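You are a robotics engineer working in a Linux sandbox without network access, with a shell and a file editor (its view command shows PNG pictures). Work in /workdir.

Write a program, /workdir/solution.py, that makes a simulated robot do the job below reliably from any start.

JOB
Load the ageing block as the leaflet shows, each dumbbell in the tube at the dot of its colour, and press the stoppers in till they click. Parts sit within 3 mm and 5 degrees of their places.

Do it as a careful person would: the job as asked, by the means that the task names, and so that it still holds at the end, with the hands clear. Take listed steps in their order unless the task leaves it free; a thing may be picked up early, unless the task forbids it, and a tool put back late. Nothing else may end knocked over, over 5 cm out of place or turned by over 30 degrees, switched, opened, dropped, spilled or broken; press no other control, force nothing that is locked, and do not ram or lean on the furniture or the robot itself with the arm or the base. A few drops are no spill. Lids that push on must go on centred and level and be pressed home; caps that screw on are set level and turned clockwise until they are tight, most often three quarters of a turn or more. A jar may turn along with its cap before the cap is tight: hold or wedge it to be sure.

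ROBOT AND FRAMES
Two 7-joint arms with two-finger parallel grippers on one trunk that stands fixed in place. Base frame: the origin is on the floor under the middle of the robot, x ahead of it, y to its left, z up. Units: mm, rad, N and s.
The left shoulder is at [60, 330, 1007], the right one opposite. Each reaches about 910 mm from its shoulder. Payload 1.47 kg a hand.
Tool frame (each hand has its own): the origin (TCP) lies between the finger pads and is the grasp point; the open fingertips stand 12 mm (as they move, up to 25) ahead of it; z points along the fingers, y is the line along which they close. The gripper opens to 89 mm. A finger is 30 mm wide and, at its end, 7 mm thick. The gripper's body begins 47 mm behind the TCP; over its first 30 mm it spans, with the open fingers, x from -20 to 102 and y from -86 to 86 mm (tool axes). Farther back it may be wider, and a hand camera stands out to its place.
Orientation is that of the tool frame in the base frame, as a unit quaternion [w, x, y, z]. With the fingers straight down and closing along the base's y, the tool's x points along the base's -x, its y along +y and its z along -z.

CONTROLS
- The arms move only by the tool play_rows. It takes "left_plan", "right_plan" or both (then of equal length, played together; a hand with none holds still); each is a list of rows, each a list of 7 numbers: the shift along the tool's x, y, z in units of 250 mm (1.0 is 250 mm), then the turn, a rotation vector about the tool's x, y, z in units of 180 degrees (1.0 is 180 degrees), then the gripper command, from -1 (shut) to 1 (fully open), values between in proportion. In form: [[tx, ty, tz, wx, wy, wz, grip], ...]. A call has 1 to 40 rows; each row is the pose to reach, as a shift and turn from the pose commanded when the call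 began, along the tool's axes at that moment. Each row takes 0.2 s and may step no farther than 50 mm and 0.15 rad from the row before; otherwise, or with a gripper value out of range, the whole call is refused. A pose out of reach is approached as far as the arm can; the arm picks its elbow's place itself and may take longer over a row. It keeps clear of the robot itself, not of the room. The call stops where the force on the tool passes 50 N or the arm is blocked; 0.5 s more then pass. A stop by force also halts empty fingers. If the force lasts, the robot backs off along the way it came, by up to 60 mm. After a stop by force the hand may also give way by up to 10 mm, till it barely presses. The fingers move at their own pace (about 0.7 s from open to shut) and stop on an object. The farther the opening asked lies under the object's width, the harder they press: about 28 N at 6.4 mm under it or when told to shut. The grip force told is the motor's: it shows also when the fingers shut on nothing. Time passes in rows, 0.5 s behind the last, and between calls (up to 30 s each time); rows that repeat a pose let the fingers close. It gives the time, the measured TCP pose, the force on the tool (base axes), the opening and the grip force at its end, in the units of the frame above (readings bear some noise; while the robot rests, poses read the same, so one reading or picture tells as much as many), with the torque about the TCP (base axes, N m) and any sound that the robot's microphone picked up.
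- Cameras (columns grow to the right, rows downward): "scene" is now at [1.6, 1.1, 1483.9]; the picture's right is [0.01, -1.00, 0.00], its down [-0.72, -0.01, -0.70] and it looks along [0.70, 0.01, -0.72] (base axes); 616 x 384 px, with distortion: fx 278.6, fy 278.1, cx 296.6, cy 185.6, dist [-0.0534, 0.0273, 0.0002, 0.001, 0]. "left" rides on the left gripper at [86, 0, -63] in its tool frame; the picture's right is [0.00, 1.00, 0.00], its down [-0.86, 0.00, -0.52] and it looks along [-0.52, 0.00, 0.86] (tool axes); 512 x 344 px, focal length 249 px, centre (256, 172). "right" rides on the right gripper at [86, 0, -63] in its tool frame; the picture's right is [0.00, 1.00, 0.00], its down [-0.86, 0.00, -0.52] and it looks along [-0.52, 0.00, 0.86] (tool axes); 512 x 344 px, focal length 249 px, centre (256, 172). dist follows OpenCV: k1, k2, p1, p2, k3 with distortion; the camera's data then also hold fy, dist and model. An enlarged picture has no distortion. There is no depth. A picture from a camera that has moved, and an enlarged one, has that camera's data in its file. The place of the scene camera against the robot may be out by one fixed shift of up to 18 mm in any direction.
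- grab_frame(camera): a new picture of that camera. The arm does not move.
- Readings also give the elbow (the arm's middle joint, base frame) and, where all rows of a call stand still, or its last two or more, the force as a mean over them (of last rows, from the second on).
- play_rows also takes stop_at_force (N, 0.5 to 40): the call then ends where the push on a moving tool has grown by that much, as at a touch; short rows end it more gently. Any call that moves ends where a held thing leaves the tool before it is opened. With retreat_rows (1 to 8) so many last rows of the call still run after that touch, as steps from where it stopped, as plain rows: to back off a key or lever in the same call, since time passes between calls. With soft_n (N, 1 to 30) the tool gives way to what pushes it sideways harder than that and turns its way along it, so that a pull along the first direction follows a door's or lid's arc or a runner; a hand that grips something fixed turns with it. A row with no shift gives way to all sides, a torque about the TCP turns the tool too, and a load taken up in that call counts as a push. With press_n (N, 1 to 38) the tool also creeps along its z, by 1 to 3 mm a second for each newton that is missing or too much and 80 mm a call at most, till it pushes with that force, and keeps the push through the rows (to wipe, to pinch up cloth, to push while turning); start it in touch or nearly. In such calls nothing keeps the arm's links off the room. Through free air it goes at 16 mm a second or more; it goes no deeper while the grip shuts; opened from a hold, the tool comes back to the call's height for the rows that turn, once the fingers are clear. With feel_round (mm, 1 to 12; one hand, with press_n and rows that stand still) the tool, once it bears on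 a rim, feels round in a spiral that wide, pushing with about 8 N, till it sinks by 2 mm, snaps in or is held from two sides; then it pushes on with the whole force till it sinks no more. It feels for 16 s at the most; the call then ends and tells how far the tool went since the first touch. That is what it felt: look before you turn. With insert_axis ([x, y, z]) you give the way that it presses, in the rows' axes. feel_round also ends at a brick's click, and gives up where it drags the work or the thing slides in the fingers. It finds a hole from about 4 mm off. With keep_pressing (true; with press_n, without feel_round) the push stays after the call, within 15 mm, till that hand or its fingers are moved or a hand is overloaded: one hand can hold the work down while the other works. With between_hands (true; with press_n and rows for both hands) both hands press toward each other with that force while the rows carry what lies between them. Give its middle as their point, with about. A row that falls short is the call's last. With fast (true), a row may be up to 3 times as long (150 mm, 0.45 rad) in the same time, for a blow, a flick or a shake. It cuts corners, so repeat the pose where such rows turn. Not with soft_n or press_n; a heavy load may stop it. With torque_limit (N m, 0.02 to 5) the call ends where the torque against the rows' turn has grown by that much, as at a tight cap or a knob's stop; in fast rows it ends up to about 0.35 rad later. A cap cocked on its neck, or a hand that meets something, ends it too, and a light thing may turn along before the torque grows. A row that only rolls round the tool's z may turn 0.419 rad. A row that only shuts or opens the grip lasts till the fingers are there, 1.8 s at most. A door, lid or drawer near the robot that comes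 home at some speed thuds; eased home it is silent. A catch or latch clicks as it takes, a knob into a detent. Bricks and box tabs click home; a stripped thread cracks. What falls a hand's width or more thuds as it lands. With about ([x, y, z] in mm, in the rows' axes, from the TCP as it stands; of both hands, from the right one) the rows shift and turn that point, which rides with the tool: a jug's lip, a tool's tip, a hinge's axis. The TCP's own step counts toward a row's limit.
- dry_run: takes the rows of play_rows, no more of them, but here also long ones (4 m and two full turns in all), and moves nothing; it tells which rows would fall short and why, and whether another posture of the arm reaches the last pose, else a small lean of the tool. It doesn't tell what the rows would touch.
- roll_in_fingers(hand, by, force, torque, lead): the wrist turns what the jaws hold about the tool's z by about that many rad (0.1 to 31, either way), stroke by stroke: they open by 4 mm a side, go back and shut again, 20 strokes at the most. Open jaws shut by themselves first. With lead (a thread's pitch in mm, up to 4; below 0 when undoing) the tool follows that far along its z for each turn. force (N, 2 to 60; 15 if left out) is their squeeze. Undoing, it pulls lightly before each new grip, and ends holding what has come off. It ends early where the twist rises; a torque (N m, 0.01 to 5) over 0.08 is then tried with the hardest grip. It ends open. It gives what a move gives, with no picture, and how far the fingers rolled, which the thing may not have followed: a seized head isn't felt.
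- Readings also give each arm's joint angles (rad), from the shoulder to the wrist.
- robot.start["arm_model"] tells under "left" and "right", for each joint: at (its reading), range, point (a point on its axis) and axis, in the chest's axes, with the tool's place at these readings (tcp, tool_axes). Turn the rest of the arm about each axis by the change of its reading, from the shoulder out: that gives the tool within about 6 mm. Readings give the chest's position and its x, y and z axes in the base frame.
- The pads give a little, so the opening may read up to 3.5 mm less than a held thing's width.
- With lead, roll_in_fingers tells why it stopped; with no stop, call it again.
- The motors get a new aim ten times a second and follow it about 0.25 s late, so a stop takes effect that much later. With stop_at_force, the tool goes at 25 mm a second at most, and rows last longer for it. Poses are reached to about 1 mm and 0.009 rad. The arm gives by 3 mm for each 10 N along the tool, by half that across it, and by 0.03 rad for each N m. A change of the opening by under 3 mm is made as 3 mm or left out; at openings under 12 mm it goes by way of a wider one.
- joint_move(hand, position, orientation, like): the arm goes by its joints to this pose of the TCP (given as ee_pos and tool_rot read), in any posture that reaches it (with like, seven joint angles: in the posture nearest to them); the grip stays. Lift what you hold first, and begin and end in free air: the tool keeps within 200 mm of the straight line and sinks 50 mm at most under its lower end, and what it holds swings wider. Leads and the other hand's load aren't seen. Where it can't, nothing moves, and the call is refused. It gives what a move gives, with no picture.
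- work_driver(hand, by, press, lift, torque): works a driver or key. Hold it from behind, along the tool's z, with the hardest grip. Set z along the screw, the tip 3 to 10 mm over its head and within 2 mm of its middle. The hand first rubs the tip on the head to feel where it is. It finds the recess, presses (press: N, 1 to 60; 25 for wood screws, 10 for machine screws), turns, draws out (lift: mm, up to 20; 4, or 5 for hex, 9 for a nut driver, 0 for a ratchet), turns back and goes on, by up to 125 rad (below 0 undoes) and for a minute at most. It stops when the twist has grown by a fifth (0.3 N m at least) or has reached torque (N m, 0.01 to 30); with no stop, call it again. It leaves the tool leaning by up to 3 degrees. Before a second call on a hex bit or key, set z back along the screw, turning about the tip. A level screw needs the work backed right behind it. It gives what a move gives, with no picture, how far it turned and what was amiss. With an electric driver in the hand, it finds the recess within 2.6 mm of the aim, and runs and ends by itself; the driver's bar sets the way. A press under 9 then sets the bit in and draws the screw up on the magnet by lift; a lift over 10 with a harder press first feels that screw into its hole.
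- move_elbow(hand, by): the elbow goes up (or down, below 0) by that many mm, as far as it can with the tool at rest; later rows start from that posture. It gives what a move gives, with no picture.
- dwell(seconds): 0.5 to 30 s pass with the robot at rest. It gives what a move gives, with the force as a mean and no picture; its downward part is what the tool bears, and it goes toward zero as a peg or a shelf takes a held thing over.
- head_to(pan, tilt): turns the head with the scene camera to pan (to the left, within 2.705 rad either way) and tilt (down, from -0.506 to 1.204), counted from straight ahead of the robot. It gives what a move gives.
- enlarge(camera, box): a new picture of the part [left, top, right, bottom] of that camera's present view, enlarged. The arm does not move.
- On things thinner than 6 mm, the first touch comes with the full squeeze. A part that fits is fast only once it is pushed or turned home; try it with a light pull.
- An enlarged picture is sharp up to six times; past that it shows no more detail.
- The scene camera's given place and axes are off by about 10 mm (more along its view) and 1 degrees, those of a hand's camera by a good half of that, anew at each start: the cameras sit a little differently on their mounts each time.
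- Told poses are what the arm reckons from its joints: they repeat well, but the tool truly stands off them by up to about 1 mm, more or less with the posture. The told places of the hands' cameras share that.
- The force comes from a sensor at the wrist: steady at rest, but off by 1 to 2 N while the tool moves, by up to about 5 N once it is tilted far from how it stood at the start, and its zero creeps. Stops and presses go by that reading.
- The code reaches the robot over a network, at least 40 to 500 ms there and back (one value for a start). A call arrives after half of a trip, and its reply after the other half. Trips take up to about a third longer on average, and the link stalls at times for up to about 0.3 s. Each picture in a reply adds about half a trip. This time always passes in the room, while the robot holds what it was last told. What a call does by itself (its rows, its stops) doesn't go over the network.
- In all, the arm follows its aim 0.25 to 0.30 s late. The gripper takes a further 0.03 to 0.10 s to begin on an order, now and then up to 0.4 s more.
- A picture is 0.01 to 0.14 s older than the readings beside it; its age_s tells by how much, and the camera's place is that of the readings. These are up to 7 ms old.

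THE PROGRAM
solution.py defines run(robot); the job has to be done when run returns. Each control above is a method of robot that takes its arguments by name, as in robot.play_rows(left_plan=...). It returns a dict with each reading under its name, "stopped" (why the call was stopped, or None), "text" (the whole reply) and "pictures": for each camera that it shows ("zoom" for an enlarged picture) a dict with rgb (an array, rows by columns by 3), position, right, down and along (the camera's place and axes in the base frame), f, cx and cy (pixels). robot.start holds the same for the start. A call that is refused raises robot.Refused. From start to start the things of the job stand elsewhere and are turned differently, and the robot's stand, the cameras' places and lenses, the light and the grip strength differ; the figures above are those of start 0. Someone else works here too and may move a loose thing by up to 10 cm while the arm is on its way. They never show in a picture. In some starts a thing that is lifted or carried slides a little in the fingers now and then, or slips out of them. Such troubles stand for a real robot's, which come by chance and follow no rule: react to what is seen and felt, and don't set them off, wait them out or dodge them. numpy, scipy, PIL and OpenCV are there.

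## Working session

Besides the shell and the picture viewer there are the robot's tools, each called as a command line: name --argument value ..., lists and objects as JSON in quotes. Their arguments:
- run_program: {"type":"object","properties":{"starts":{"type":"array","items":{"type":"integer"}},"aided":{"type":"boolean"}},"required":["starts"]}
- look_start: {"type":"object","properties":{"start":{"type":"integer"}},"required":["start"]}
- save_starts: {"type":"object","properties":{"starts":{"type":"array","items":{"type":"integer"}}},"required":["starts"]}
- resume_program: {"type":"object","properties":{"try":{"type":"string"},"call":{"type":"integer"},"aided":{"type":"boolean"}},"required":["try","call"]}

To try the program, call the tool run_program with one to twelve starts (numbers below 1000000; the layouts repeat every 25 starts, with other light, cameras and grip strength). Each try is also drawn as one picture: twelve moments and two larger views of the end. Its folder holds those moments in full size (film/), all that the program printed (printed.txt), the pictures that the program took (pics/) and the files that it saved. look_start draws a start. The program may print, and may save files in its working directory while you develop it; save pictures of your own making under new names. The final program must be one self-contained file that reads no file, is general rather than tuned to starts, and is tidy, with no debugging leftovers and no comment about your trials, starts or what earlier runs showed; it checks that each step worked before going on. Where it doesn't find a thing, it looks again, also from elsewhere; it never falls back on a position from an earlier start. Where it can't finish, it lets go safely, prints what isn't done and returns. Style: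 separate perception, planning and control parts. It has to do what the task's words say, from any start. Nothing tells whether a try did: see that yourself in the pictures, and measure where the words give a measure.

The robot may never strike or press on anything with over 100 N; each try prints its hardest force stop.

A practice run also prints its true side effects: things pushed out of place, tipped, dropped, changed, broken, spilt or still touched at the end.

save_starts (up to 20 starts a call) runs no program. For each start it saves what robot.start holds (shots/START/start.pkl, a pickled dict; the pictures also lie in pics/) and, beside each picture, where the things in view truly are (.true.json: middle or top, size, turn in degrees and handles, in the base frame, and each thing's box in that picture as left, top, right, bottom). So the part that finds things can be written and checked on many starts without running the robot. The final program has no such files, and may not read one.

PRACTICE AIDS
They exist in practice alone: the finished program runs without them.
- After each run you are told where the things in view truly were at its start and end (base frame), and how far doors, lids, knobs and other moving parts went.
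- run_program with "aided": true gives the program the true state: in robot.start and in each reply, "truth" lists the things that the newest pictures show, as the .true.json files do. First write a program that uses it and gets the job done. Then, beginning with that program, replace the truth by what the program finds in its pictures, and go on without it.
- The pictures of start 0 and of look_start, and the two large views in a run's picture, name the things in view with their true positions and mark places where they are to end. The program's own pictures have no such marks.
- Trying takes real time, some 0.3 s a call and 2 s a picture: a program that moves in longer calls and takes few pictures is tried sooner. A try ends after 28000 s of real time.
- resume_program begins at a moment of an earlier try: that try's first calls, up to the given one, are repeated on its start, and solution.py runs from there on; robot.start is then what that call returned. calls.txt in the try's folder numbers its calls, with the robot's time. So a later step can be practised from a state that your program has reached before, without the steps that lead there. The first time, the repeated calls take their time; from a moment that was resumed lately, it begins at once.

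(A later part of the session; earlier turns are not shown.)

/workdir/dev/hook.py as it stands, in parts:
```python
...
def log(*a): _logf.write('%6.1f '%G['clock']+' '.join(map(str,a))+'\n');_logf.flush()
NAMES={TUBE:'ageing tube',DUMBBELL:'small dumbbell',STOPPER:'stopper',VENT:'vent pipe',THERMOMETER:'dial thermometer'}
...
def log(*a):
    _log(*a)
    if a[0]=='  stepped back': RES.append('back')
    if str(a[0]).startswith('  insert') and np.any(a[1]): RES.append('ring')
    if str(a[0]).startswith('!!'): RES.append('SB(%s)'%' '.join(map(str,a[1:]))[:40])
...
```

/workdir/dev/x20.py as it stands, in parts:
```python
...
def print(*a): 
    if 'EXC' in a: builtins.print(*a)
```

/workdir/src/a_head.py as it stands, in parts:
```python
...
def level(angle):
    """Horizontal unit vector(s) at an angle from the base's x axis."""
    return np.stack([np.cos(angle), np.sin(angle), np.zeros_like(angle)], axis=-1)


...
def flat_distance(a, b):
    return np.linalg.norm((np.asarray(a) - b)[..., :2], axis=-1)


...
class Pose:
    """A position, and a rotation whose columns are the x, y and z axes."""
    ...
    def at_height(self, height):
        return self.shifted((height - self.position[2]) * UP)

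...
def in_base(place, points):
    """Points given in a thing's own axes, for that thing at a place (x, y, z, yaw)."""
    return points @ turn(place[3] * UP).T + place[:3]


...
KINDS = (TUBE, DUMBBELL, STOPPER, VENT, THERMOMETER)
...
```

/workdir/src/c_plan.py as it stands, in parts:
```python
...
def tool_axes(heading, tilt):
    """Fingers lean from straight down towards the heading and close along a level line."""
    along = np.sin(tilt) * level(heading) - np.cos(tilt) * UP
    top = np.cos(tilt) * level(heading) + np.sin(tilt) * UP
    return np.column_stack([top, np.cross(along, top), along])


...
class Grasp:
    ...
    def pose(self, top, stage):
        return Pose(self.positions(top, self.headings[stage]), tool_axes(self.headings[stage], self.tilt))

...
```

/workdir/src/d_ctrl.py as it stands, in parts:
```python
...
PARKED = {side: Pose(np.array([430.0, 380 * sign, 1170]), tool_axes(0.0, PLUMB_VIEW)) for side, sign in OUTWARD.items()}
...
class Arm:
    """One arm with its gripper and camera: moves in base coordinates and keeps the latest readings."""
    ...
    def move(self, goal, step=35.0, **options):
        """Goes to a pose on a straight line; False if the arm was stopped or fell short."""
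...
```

View /workdir/pics/s.png

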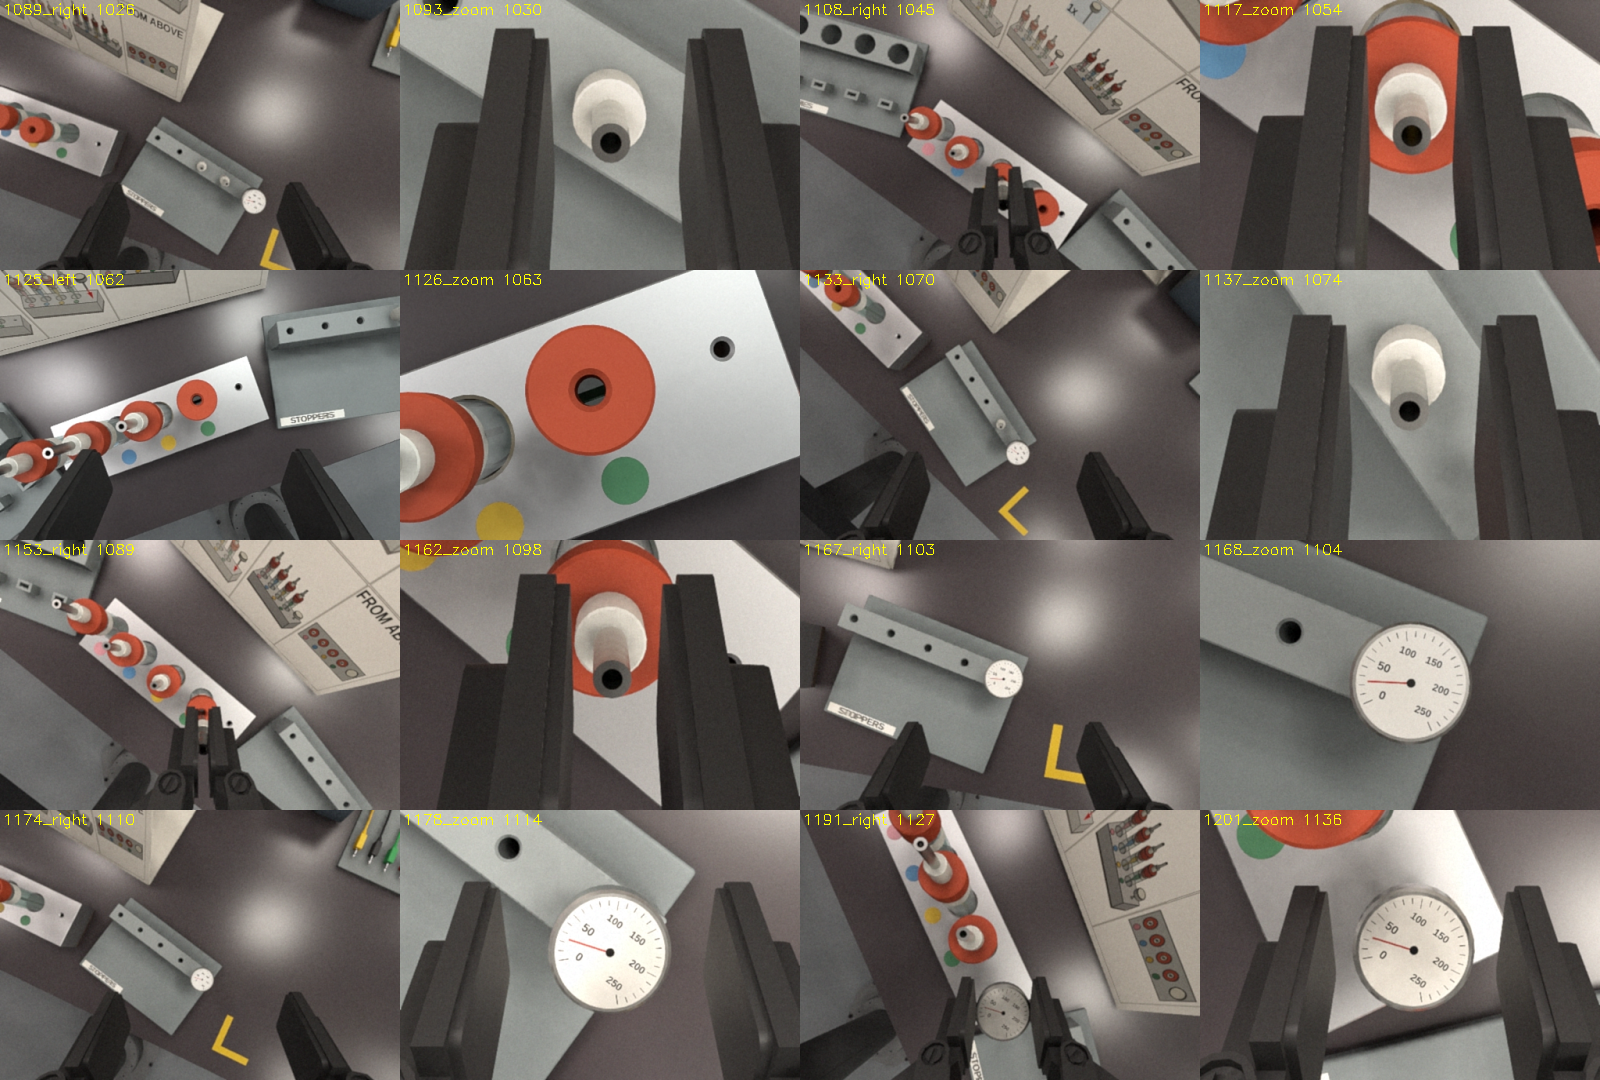

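```bash
cd /workdir && cp solution.py /tmp/final_v4.py && cat mk.sh final.sh; cat dev/x25.py; for d in runs/105_start* runs/108_start*; do echo $d $(tail -1 $d/calls.txt); done
```

```text
#!/bin/sh
cd /workdir; cat src/a_head.py src/b_see.py src/c_plan.py src/d_ctrl.py src/e_job.py dev/hook.py $1 > solution.py; python3 -m py_compile solution.py
#!/bin/sh
# the final file: the sources without the development logging
cd /workdir; cat src/a_head.py src/b_see.py src/c_plan.py src/d_ctrl.py src/e_job.py | grep -v -E '^ *(log|self\.dbg2?)\(' | sed 's/with logged():/with suppress(Setback):/' > solution.py; python3 -m py_compile solution.py
# dev: resumed with a vent held over its stopper; puts it in many times
import json,os,random
CFG=json.load(open('/workdir/dev/cfg.json'))
def run(robot):
    try:
        G['job']=type('J',(),{'hand':None});arm=Arm(robot,'right');arm.grip=0;eye=Arm(robot,'left');rnd=random.SystemRandom()
        mid=np.array([689.6,-7.1,888]);R=turn(np.radians(-85)*UP);p0=arm.pose;h=np.radians(-35)
        g=Grasp('right',7,17,np.arccos(-p0.axes[2,2]),0,1000,(p0.heading,)*2)
        eye.go(Pose(np.array([470,230,1100.]),tool_axes(-.4,1.2)));eye.go(Pose(np.r_[mid[:2],1000]-200*level(h),tool_axes(h,1.5)));G['truth']=robot.grab_frame(camera='left')['truth']
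        def raw(n):
            t=[t for t in G['truth'] if t['name']==n and flat_distance(t['centre'],mid)<15]
            return t[0] if t else None
        def get(n):
            t=raw(n);return (np.round((np.array(t['centre'])-mid)@R,1)[:2].tolist(),t['tilt']) if t else None
        def state(): return get('vent pipe'),raw('vent pipe')['centre'][2],get('stopper'),get('ageing tube')[1],get('small dumbbell')
        top=p0.position-g.positions(np.zeros(3),p0.heading);log('start',top,np.degrees([g.tilt,p0.heading]),*state())
        bias=(np.array(raw('vent pipe')['centre'])+32.5*UP-top)*FLAT;log('bias',bias)
        def at(c,z): return g.pose(np.r_[(np.array(c)-bias)[:2],z],1)
        for k,fall in enumerate(CFG['falls']):
            off=R@np.array([rnd.uniform(-.7,.7),rnd.choice([-1,1])*rnd.uniform(*CFG['r']),0]);c=np.array(raw('ageing tube')['centre'])+off
            arm.go(at(c,1020));arm.go(at(c,1020));free=get('vent pipe')
            arm.move(at(c,989.5+fall),step=1.2,stop_at_force=3);st=arm.stopped;before=state()
            if st and before[1]>956+fall+3: log('rim',free,*before);arm.go(arm.pose.at_height(at(c,1020).position[2]),step=1.5);continue
            arm.set_grip(12.5);after=state();v=raw('vent pipe')['centre']
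            arm.go(at(v,v[2]+33),step=5);d=get('small dumbbell');bad=d is None or d[1]>3
            log(fall,free,'|',*before,'>',*after,'TOPPLED %s'%(d,) if bad else '')
            if bad: break
            arm.set_grip(0);arm.go(arm.pose.at_height(at(c,1020).position[2]),step=2.5);d=get('small dumbbell')
            if d is None or d[1]>3: log('regrip toppled');break
    except Exception as e: log(traceback.format_exc());print('EXC',repr(e)[:80])
runs/105_start205 1239 1798.5 s play_rows
runs/105_start206 1086 1908.7 s play_rows
runs/105_start207 1172 1751.6 s play_rows
runs/105_start208 1114 1744.2 s play_rows
runs/105_start229 939 1493.7 s play_rows
runs/108_start209 1138 1727.0 s play_rows
runs/108_start210 1053 1623.8 s play_rows
runs/108_start212 968 1683.7 s play_rows
runs/108_start221 964 1551.4 s play_rows
runs/108_start222 1082 1952.5 s play_rows
```

```bash
cd /workdir && cat dev/hook.py | head -70; grep -n "^class Arm" -A120 src/d_ctrl.py | head -170; grep -n "def tool_axes" -A10 src/*.py; grep -n "^PARKED\|^READY" -A2 src/*.py
```

```text
# ---- dev instrumentation (truth only used for logging)
import pickle,time,traceback,zlib
np.set_printoptions(precision=2,suppress=True,linewidth=220)
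_logf=open('log.txt','w');RES=[];G={'truth':[],'clock':0,'job':None,'snaps':[]}
def log(*a): _logf.write('%6.1f '%G['clock']+' '.join(map(str,a))+'\n');_logf.flush()
NAMES={TUBE:'ageing tube',DUMBBELL:'small dumbbell',STOPPER:'stopper',VENT:'vent pipe',THERMOMETER:'dial thermometer'}
def near(kind,X):
    t=[t for t in G['truth'] if t['name']==NAMES[kind]]
    return min(t,key=lambda t:np.linalg.norm(np.array(t['centre'])-X)) if t else None
_note=Arm.note
def note(s,reply):
    _note(s,reply);G['truth']=reply.get('truth') or G['truth'];G['clock']=reply['clock'];s.q=reply[s.side+'_joint angles']
    h=[l for l in s.text.split('\n') if 'heard' in l]
    if h and 'snap' not in h[0]: log('   HEARD',h);RES.append('heard')
    if s.stopped and 'as was asked' not in s.stopped: log('   STOPPED',s.stopped,s.pose.position,s.q)
    if 'out of reach' in s.text: log('   SHORT',s.pose.position,s.q)
Arm.note=note
class Spy:
    def __init__(s,r): s._r=r
    def __getattr__(s,n):
        f=getattr(s._r,n)
        if n not in('grab_frame','enlarge'): return f
        def g(**k):
            reply=f(**k);a=G['job'].arms[k['camera']];G['truth']=reply.get('truth') or G['truth']
            for p in reply['pictures'].values():
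                q=dict(p);q['position']=p['position']-a.stand_off;q['rgb']=cv2.imencode('.png',p['rgb'])[1]
                G['snaps'].append(dict(clock=G['clock'],pic=q,side=a.side,corr=a.correction,truth=G['truth'],pose=(a.pose.position,a.pose.axes),w=a.opening,places={k:v.copy() for k,v in G['job'].layout.places.items()},tag=G.get('tag','')))
            return reply
        return g
def held(h,tag):
    arm,g,kind=h.arm,h.grasp,h.kind
    a,u=grip_offset(g.width,g.depth,g.tilt);c=arm.pose.position-(a+g.inset)*level(arm.pose.heading)-(u+kind.length/2)*UP;t=near(kind,c)
    if t:
        d=np.array(t['centre'])-c
        if np.linalg.norm(d)<45:
            log('  held',tag,d,t['tilt'],'w',arm.opening)
            if 4.5<np.linalg.norm(d) or t['tilt']>3: RES.append('slid(%s%.0f/%d)'%(kind.name[:4],d[2],t['tilt']))
def wrap(cls,name,before=None,after=None):
    f=getattr(cls,name)
    def g(s,*a,**k):
        old=G.get('tag','');G['tag']=old+'/'+name+''.join(':'+x.name[:4] for x in a if isinstance(x,Kind) and name=='load')
        try:
            if before: before(s,*a)
            r=f(s,*a,**k)
            if after: after(s,r,*a)
            return r
        finally: G['tag']=old
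    setattr(cls,name,g)
def state(kind,seat):
    L=G['job'].layout;c=L.seat_top(kind,seat)-kind.length/2*UP;t=near(kind,c)
    if t and np.linalg.norm(t['centre']-c)<24: return np.array(t['centre'])-c,t['tilt'],round(wrapped(t['yaw']-np.degrees(L.places['block'][3]),180))
def placed(s,r,kind,seat):
    st=state(kind,seat);log('  placed',kind.name,seat,st)
    if kind in (STOPPER,VENT):
        d=state(DUMBBELL,seat)
        if d and d[1]>3: RES.append('LEANS%d'%seat)
def looked(s,r,seat):
    st=state(DUMBBELL,seat);log('  looked',seat,r,'TRUE',st)
    if 'stand_up' in G['tag']: RES.append(('?' if r is None else 'L' if (r[1]-r[0]).any() else 'U')+('%d'%st[1] if st else ''))
def dbg(h,tag):
    if tag in('levered','eased'): h.arm.look()
    for k in (DUMBBELL,TUBE):
        t=near(k,h.arm.pose.position)
        if t: log('    ',tag,k.name,t['centre'],t['tilt'],t['yaw'])
Handling.dbg=dbg
def dbg2(h,top,seen):
    t=near(STOPPER,top);R=turn(h.arm.pose.heading*UP)
    if t: log('   SEEN',h.grasp.side,'%.0f'%np.degrees(h.grasp.tilt),None if seen is None else (seen-top)@R,'true',(np.array(t['centre'])+13*UP-top)@R,t['tilt'])
Handling.dbg2=dbg2
22:class Arm:
23-    """One arm with its gripper and camera: moves in base coordinates and keeps the latest readings."""
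24-
25-    def __init__(self, robot, side):
26-        self.robot, self.side = robot, side
27-        self.note(robot.start)
28-        self.grip = self.opening
29-        self.correction, self.stand_off = np.zeros(6), np.zeros(3)
30-        self.rests_at = None
31-
32-    def note(self, reply):
33-        w, x, y, z = reply[f"{self.side}_tool_rot"]
34-        self.pose = Pose(np.array(reply[f"{self.side}_ee_pos"], float), Rotation.from_quat([x, y, z, w]).as_matrix())
35-        self.force = np.array(reply.get(f"{self.side}_mean force", reply[f"{self.side}_contact_force"]), float)
36-        self.opening = reply[f"{self.side}_opening"]
37-        self.text = reply.get("text", "")
38-        self.stopped = reply.get("stopped")
39-
40-    def rows(self, path):
41-        command = float(np.clip(2 * self.grip / FULL_OPENING - 1, -1, 1))
42-        return {f"{self.side}_plan": [[*(self.pose.axes.T @ (pose.position - self.pose.position) / 250).tolist(),
43-                                       *(turn_vector(self.pose.axes.T @ pose.axes) / np.pi).tolist(), command]
44-                                      for pose in path]}
45-
46-    def play(self, path, **options):
47-        self.rests_at = None
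48-        self.note(self.robot.play_rows(**self.rows(path), **options))
49-        return not self.stopped and "out of reach" not in self.text
50-
51-    def can_follow(self, *poses):
52-        count = MOST_ROWS // len(poses)
53-        path = [first.towards(second, (k + 1) / count)
54-                for first, second in zip((self.pose, *poses), poses) for k in range(count)]
55-        return "fall short" not in self.robot.dry_run(**self.rows(path))["text"]
56-
57-    def move(self, goal, step=35.0, **options):
58-        """Goes to a pose on a straight line; False if the arm was stopped or fell short."""
59-        while True:
60-            angle = np.linalg.norm(turn_vector(self.pose.axes.T @ goal.axes))
61-            count = int(max(np.linalg.norm(goal.position - self.pose.position) / step, angle / 0.13)) + 1
62-            path = [self.pose.towards(goal, (k + 1) / count) for k in range(min(count, MOST_ROWS))]
63-            arrived = self.play(path, **options)
64-            if count <= MOST_ROWS or not arrived:
65-                return arrived
66-
67-    def go(self, *poses, **options):
68-        for pose in poses:
69-            if not self.move(pose, **options):
70-                raise Setback(self.stopped or "the arm fell short")
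71-
72-    def settle(self, pose):
73-        """Goes to a pose and takes up what the arm then stands off it."""
74-        for _ in range(4):
75-            if (np.linalg.norm(pose.position - self.pose.position) < 0.35
76-                    and np.linalg.norm(turn_vector(self.pose.axes.T @ pose.axes)) < 0.004):
77-                break
78-            self.go(pose)
79-
80-    def feel_down(self, goal, force, step=0.8):
81-        """Sinks slowly until it is at the goal or meets something; tells how far above the goal it ends."""
82-        self.move(goal, step=step, stop_at_force=force)
83-        return self.pose.position[2] - goal.position[2]
84-
85-    def sink(self, goal):
86-        """Feels its way down, going on from wherever it gave way to as long as that gains ground."""
87-        short = self.feel_down(goal, 3)
88-        for _ in range(5):
89-            if short < 2:
90-                break
91-            before, short = short, self.feel_down(self.pose.at_height(goal.position[2]), 5)
92-            log('   sink %.1f > %.1f' % (before, short), self.pose.position - goal.position)
93-            if before - short < 1.5:
94-                break
95-        return short
96-
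97-    def touch_floor(self, pose):
98-        """Sinks to a pose, or as near to it as leaves the fingertips all but resting on what lies under them."""
99-        self.go(pose.shifted(12 * UP), step=5, stop_at_force=5)
100-        self.settle(pose.shifted(12 * UP))
101-        if self.feel_down(pose.shifted(-3 * UP), 3) > 5:
102-            raise Setback("the fingers met something")
103-        self.go(self.pose.shifted(0.3 * UP))
104-
105-    def creep(self, *shifts):
106-        """Makes small shifts slowly and evenly, then rests so that the force is a mean."""
107-        path = [self.pose]
108-        for shift in shifts:
109-            count, begin = min(int(np.linalg.norm(shift) / 0.8) + 1, 30), path[-1]
110-            path += [begin.shifted(shift * (k + 1) / count) for k in range(count)]
111-        self.play(path[1:] + path[-1:] * 3)
112-
113-    def set_grip(self, opening):
114-        self.grip = opening
115-        self.play([self.pose])
116-
117-    def rest_force(self):
118-        self.play([self.pose] * 3)
119-        return self.force
120-
121-    def swing_to(self, pose, **options):
122-        """Travels over the bench."""
123-        if abs(pose.heading - self.pose.heading) > np.pi / 2:
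124-            self.go(swing_between(self.pose, pose), **options)
125-        self.go(pose, **options)
126-
127-    def travel(self, pose):
128-        """Goes to a pose over the top of everything; False if it didn't get there."""
129-        if self.pose.position[2] < CLEAR_HEIGHT - 2:
130-            self.move(backed_off(self.pose, CLEAR_HEIGHT))
131-        self.grip = FULL_OPENING
132-        with suppress(Setback):
133-            self.swing_to(backed_off(pose, CLEAR_HEIGHT))
134-            return pose.position[2] >= CLEAR_HEIGHT or self.move(pose)
135-        return False
136-
137-    def unwind(self, pose):
138-        """Goes to a pose in free air by the joints, into the posture from which the bench is easiest to reach."""
139-        x, y, z, w = Rotation.from_matrix(pose.axes).as_quat().tolist()
140-        with suppress(self.robot.Refused):
141-            self.note(self.robot.joint_move(hand=self.side, position=pose.position.tolist(), orientation=[w, x, y, z],
142-                                            like=EASY_POSTURE))
src/c_plan.py:17:def tool_axes(heading, tilt):
src/c_plan.py-18-    """Fingers lean from straight down towards the heading and close along a level line."""
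src/c_plan.py-19-    along = np.sin(tilt) * level(heading) - np.cos(tilt) * UP
src/c_plan.py-20-    top = np.cos(tilt) * level(heading) + np.sin(tilt) * UP
src/c_plan.py-21-    return np.column_stack([top, np.cross(along, top), along])
src/c_plan.py-22-
src/c_plan.py-23-
src/c_plan.py-24-def finger_length(opening):
src/c_plan.py-25-    """How far the fingertips stand ahead of the TCP."""
src/c_plan.py-26-    return 55 * np.sqrt(1 - (opening / 110 - 0.149) ** 2) - 30
src/c_plan.py-27-
src/d_ctrl.py:6:PARKED = {side: Pose(np.array([430.0, 380 * sign, 1170]), tool_axes(0.0, PLUMB_VIEW)) for side, sign in OUTWARD.items()}
src/d_ctrl.py:7:READY = {side: Pose(np.array([620.0, 450 * sign, 1090]), tool_axes(0.2 * sign, 0.7)) for side, sign in OUTWARD.items()}
src/d_ctrl.py-8-EASY_POSTURE = [-0.2, 0.0, 0.0, 2.2, 0.0, 0.4, 0.0]
src/d_ctrl.py-9-CLEAR_HEIGHT = 1060.0
```

```bash
cd /workdir && cat > dev/x26.py <<'EOF'
# dev: resumed at a try's end; looks round without touching and prints the true places of all parts against their seats
def run(robot):
    G['job']=type('J',(),{'hand':None});found={}
    def take(T):
        for t in T or []:
            if t['name'] in NAMES.values() or t['name']=='ageing block':
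                found[t['name'],tuple(np.round(np.array(t['centre'])[:2]/1).tolist())]=t
    def count(n): return len([1 for k in found if k[0]==n])
    try:
        take(robot.grab_frame(camera='scene').get('truth'))
        b=[t for k,t in found.items() if k[0]=='ageing block'][0];mid=np.array(b['centre'])
        for side,hs in (('left',(-35,-70,-10)),('right',(35,70,10))):
            arm=Arm(robot,side)
            for h in np.radians(hs):
                for z,dist,tilt in ((1090,170,1.0),(1020,210,1.4)):
                    if count('small dumbbell')>=4 and count('vent pipe')>=4: break
                    p=np.r_[mid[:2],z]-dist*level(h)
                    arm.move(Pose(np.r_[p[:2],1120],tool_axes(h,tilt)));arm.move(Pose(p,tool_axes(h,tilt)),step=20)
                    take(robot.grab_frame(camera=side).get('truth'))
                    arm.move(arm.pose.at_height(1120))
            arm.move(PARKED[side])
        place=np.r_[mid[:2],830,np.radians(b['yaw'])]
        for kind in KINDS:
            seats=in_base(place,kind.seats);out=[]
            for k,t in found.items():
                if k[0]==NAMES[kind] and t['centre'][1]<620:
                    d=flat_distance(seats,t['centre']);i=int(np.argmin(d));out.append((i,'%.1f'%d[i],'z%.0f'%t['centre'][2],'t%s'%t['tilt']))
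            print(kind.name,' | '.join(' '.join(map(str,o)) for o in sorted(out)))
    except Exception as e: log(traceback.format_exc());print('EXC',repr(e)[:200],[(k,t['centre'],t['tilt']) for k,t in found.items() if 'dumb' in k[0]])
EOF
./mk.sh dev/x26.py
```

```text
(no output)
```

resume_program --try "108_start212" --call 968 --aided true

```text
start 212: the program ran to its end; ended at 1694 s after 7 calls; force stops 0; side effects: none; picture: runs/109_start212/film.png
truly, at the start (base frame, mm): ageing block middle [686.0, 62.0, 855.0], turned -116.0 degrees; ageing tube middle [725.0, 408.0, 888.0], turned -101.0 degrees; small dumbbell middle [627.0, 317.0, 875.0], turned -101.0 degrees; ageing tube middle [714.0, 355.0, 888.0], turned -101.0 degrees; ageing tube middle [704.0, 302.0, 888.0], turned -101.0 degrees; small dumbbell middle [616.0, 264.0, 875.0], turned -101.0 degrees; vent pipe middle [748.0, -256.0, 873.0], turned -88.0 degrees; ageing tube middle [694.0, 249.0, 888.0], turned -101.0 degrees; vent pipe middle [750.0, -300.0, 873.0], turned -88.0 degrees; dial thermometer middle [752.0, -345.0, 875.0], turned -88.0 degrees; stopper middle [670.0, -180.0, 851.0], turned -88.0 degrees; stopper middle [672.0, -234.0, 851.0], turned -88.0 degrees; stopper middle [674.0, -288.0, 851.0], turned -88.0 degrees; stopper middle [676.0, -342.0, 851.0], turned -88.0 degrees; guide bar middle [604.0, 735.0, 851.0], turned -90.0 degrees; spacer disc middle [664.0, 680.0, 847.0], turned -90.0 degrees
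truly, at the end (base frame, mm): ageing block middle [686.0, 62.0, 855.0], turned -116.0 degrees; ageing tube middle [670.0, 12.0, 888.0], turned -126.0 degrees; small dumbbell middle [736.0, 146.0, 879.0], turned -115.0 degrees; vent pipe middle [735.0, 148.0, 956.0], turned -74.0 degrees; ageing tube middle [691.0, 57.0, 888.0], turned -116.0 degrees; small dumbbell middle [714.0, 102.0, 879.0], turned -119.0 degrees; vent pipe middle [713.0, 101.0, 956.0], turned -72.0 degrees; ageing tube middle [714.0, 102.0, 888.0], turned -116.0 degrees; small dumbbell middle [693.0, 57.0, 879.0], turned -116.0 degrees; vent pipe middle [691.0, 57.0, 956.0], turned -76.0 degrees; ageing tube middle [735.0, 147.0, 888.0], turned -106.0 degrees; small dumbbell middle [670.0, 11.0, 879.0], turned -116.0 degrees; vent pipe middle [670.0, 13.0, 956.0], turned -49.0 degrees; dial thermometer middle [648.0, -34.0, 874.0], turned -59.0 degrees; stopper middle [735.0, 147.0, 939.0], turned -65.0 degrees; stopper middle [714.0, 102.0, 939.0], turned -94.0 degrees
truly, parts that move: third island drawer slides from 0 (shut) to 360 (open) mm: 0 at the start, 0 to 0 on the way, 0 at the end; fourth island drawer slides from 0 (shut) to 360 (open) mm: 0 at the start, 0 to 0 on the way, 0 at the end
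tube 0 1.2 z888 t0 | 1 0.4 z888 t0 | 2 1.3 z888 t0 | 3 0.5 z888 t0
dumbbell 0 0.6 z879 t0 | 1 0.4 z879 t0 | 2 0.8 z879 t0 | 3 0.9 z879 t0
stopper 0 1.2 z939 t0 | 1 0.4 z939 t0 | 2 1.3 z939 t0 | 3 0.5 z939 t0
vent pipe 0 1.8 z956 t0 | 1 1.4 z956 t0 | 2 1.3 z956 t0 | 3 1.3 z956 t0
thermometer 0 0.4 z874 t3
```

resume_program --try "108_start209" --call 1138 --aided true

```text
start 209: the program ran to its end; ended at 1734 s after 7 calls; force stops 0; side effects: none; picture: runs/110_start209/film.png
truly, at the start (base frame, mm): ageing block middle [644.0, 140.0, 855.0], turned -90.0 degrees; ageing tube middle [652.0, 520.0, 888.0], turned -71.0 degrees; small dumbbell middle [612.0, 392.0, 875.0], turned -71.0 degrees; vent pipe middle [695.0, -49.0, 873.0], turned -102.0 degrees; ageing tube middle [669.0, 469.0, 888.0], turned -71.0 degrees; small dumbbell middle [577.0, 494.0, 875.0], turned -71.0 degrees; vent pipe middle [686.0, -92.0, 873.0], turned -102.0 degrees; ageing tube middle [687.0, 418.0, 888.0], turned -71.0 degrees; small dumbbell middle [630.0, 341.0, 875.0], turned -71.0 degrees; vent pipe middle [677.0, -135.0, 873.0], turned -102.0 degrees; ageing tube middle [704.0, 367.0, 888.0], turned -71.0 degrees; small dumbbell middle [594.0, 443.0, 875.0], turned -71.0 degrees; vent pipe middle [668.0, -178.0, 873.0], turned -102.0 degrees; dial thermometer middle [659.0, -222.0, 875.0], turned -102.0 degrees; stopper middle [619.0, -42.0, 851.0], turned -102.0 degrees; stopper middle [608.0, -95.0, 851.0], turned -102.0 degrees
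truly, at the end (base frame, mm): ageing block middle [644.0, 140.0, 855.0], turned -90.0 degrees; ageing tube middle [651.0, 189.0, 888.0], turned -91.0 degrees; small dumbbell middle [652.0, 236.0, 879.0], turned -85.0 degrees; vent pipe middle [653.0, 240.0, 956.0], turned -91.0 degrees; ageing tube middle [652.0, 239.0, 888.0], turned -45.0 degrees; small dumbbell middle [651.0, 189.0, 879.0], turned -94.0 degrees; vent pipe middle [652.0, 189.0, 956.0], turned -89.0 degrees; ageing tube middle [652.0, 139.0, 888.0], turned -122.0 degrees; small dumbbell middle [652.0, 138.0, 879.0], turned -93.0 degrees; vent pipe middle [652.0, 139.0, 956.0], turned -87.0 degrees; ageing tube middle [652.0, 89.0, 888.0], turned -71.0 degrees; small dumbbell middle [652.0, 88.0, 879.0], turned -90.0 degrees; vent pipe middle [653.0, 88.0, 956.0], turned -105.0 degrees; dial thermometer middle [652.0, 37.0, 875.0], turned -61.0 degrees; stopper middle [651.0, 189.0, 939.0], turned -93.0 degrees; stopper middle [652.0, 139.0, 939.0], turned -93.0 degrees
tube 0 1.0 z888 t0 | 1 1.4 z888 t0 | 2 1.0 z888 t0 | 3 1.0 z888 t0
dumbbell 0 2.0 z879 t0 | 1 1.4 z879 t0 | 2 0.0 z879 t0 | 3 0.0 z879 t0
stopper 0 1.0 z939 t0 | 1 1.4 z939 t0 | 2 1.0 z939 t0 | 3 1.0 z939 t0
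vent pipe 0 2.2 z956 t0 | 1 1.0 z956 t0 | 2 1.0 z956 t0 | 3 1.0 z956 t0
thermometer 0 0.3 z875 t2
```

resume_program --try "108_start221" --call 964 --aided true

```text
start 221: the program ran to its end; ended at 1563 s after 7 calls; force stops 0; side effects: none; picture: runs/111_start221/film.png
truly, at the start (base frame, mm): ageing block middle [695.0, -60.0, 855.0], turned -109.0 degrees; ageing tube middle [740.0, 324.0, 888.0], turned -109.0 degrees; small dumbbell middle [631.0, 248.0, 875.0], turned -109.0 degrees; vent pipe middle [686.0, -262.0, 873.0], turned -103.0 degrees; ageing tube middle [723.0, 273.0, 888.0], turned -109.0 degrees; vent pipe middle [676.0, -305.0, 873.0], turned -103.0 degrees; ageing tube middle [705.0, 222.0, 888.0], turned -109.0 degrees; small dumbbell middle [613.0, 197.0, 875.0], turned -109.0 degrees; vent pipe middle [666.0, -348.0, 873.0], turned -103.0 degrees; ageing tube middle [688.0, 171.0, 888.0], turned -109.0 degrees; small dumbbell middle [648.0, 299.0, 875.0], turned -109.0 degrees; vent pipe middle [656.0, -390.0, 873.0], turned -103.0 degrees; stopper middle [610.0, -254.0, 851.0], turned -103.0 degrees; stopper middle [598.0, -306.0, 851.0], turned -103.0 degrees; stopper middle [585.0, -359.0, 851.0], turned -103.0 degrees; stopper middle [573.0, -411.0, 851.0], turned -103.0 degrees
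truly, at the end (base frame, mm): ageing block middle [695.0, -60.0, 855.0], turned -109.0 degrees; ageing tube middle [734.0, 30.0, 888.0], turned -125.0 degrees; small dumbbell middle [735.0, 28.0, 879.0], turned -114.0 degrees; vent pipe middle [734.0, 31.0, 956.0], turned -84.0 degrees; ageing tube middle [718.0, -17.0, 888.0], turned -108.0 degrees; small dumbbell middle [720.0, -17.0, 879.0], turned -109.0 degrees; vent pipe middle [718.0, -17.0, 956.0], turned -87.0 degrees; ageing tube middle [702.0, -65.0, 888.0], turned -109.0 degrees; small dumbbell middle [703.0, -64.0, 879.0], turned -106.0 degrees; vent pipe middle [702.0, -64.0, 956.0], turned -88.0 degrees; ageing tube middle [686.0, -112.0, 888.0], turned -124.0 degrees; small dumbbell middle [686.0, -113.0, 879.0], turned -109.0 degrees; vent pipe middle [686.0, -112.0, 956.0], turned -112.0 degrees; dial thermometer middle [669.0, -161.0, 875.0], turned -63.0 degrees; stopper middle [734.0, 30.0, 939.0], turned -99.0 degrees; stopper middle [718.0, -17.0, 939.0], turned -98.0 degrees
tube 0 0.5 z888 t0 | 1 0.3 z888 t0 | 2 0.5 z888 t0 | 3 0.4 z888 t0
dumbbell 0 2.1 z879 t0 | 1 1.8 z879 t0 | 2 1.2 z879 t0 | 3 1.3 z879 t0
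stopper 0 0.5 z939 t0 | 1 0.3 z939 t0 | 2 0.5 z939 t0 | 3 0.4 z939 t0
vent pipe 0 1.1 z956 t0 | 1 0.3 z956 t0 | 2 0.5 z956 t0 | 3 0.4 z956 t0
thermometer 0 0.7 z875 t2
```

```bash
cd /workdir && ./final.sh && md5sum solution.py /tmp/final_v4.py runs/108_start209/solution.py runs/105_start229/solution.py && grep -n -E "log\(|dbg|truth|open\(|pickle|import os" solution.py; grep -n "#" solution.py; for d in runs/105_start* runs/108_start*; do echo "== $d"; cat $d/printed.txt; done
```

```text
366b5e528a5ff7d34cc51d3a1d977a89  solution.py
366b5e528a5ff7d34cc51d3a1d977a89  /tmp/final_v4.py
366b5e528a5ff7d34cc51d3a1d977a89  runs/108_start209/solution.py
366b5e528a5ff7d34cc51d3a1d977a89  runs/105_start229/solution.py
153:        self.tones = np.log(self.rgb + 20)
344:        tones = np.log(np.array(colours) + 10)
21:# ------------------------------------------------------------------ geometry
89:# ------------------------------------------------------- the kit and the hand
135:# ---------------------------------------------------------------- perception
431:# ------------------------------------------------------------------ planning
770:# ------------------------------------------------------------------- control
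== runs/105_start205
Setback with dumbbell 1: stopped in row 6 (left hand): the held thing left the tool; the commanded pose is now the measured one. Looking again.
Setback with dumbbell 1: the fingers met something. Looking again.
Setback with dumbbell 1: the fingers met something. Looking again.
Setback with dumbbell 1: the fingers met something. Looking again.
Setback with dumbbell 1: the fingers met something. Looking again.
Setback with dumbbell 1: the fingers met something. Looking again.
Giving up dumbbell 1: all attempts failed.
Setback with thermometer 1: stopped in row 11 (right hand): the held thing left the tool; the commanded pose is now the measured one. Looking again.
Not done: dumbbell 1 isn't loaded; stopper 1 isn't loaded; vent pipe 1 isn't loaded.
== runs/105_start206
The block is loaded.
== runs/105_start207
The block is loaded.
== runs/105_start208
Setback with stopper 2: it isn't where it was. Looking again.
The block is loaded.
== runs/105_start229
The block is loaded.
== runs/108_start209
The block is loaded.
== runs/108_start210
The block is loaded.
== runs/108_start212
The block is loaded.
== runs/108_start221
The block is loaded.
== runs/108_start222
The block is loaded.
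```

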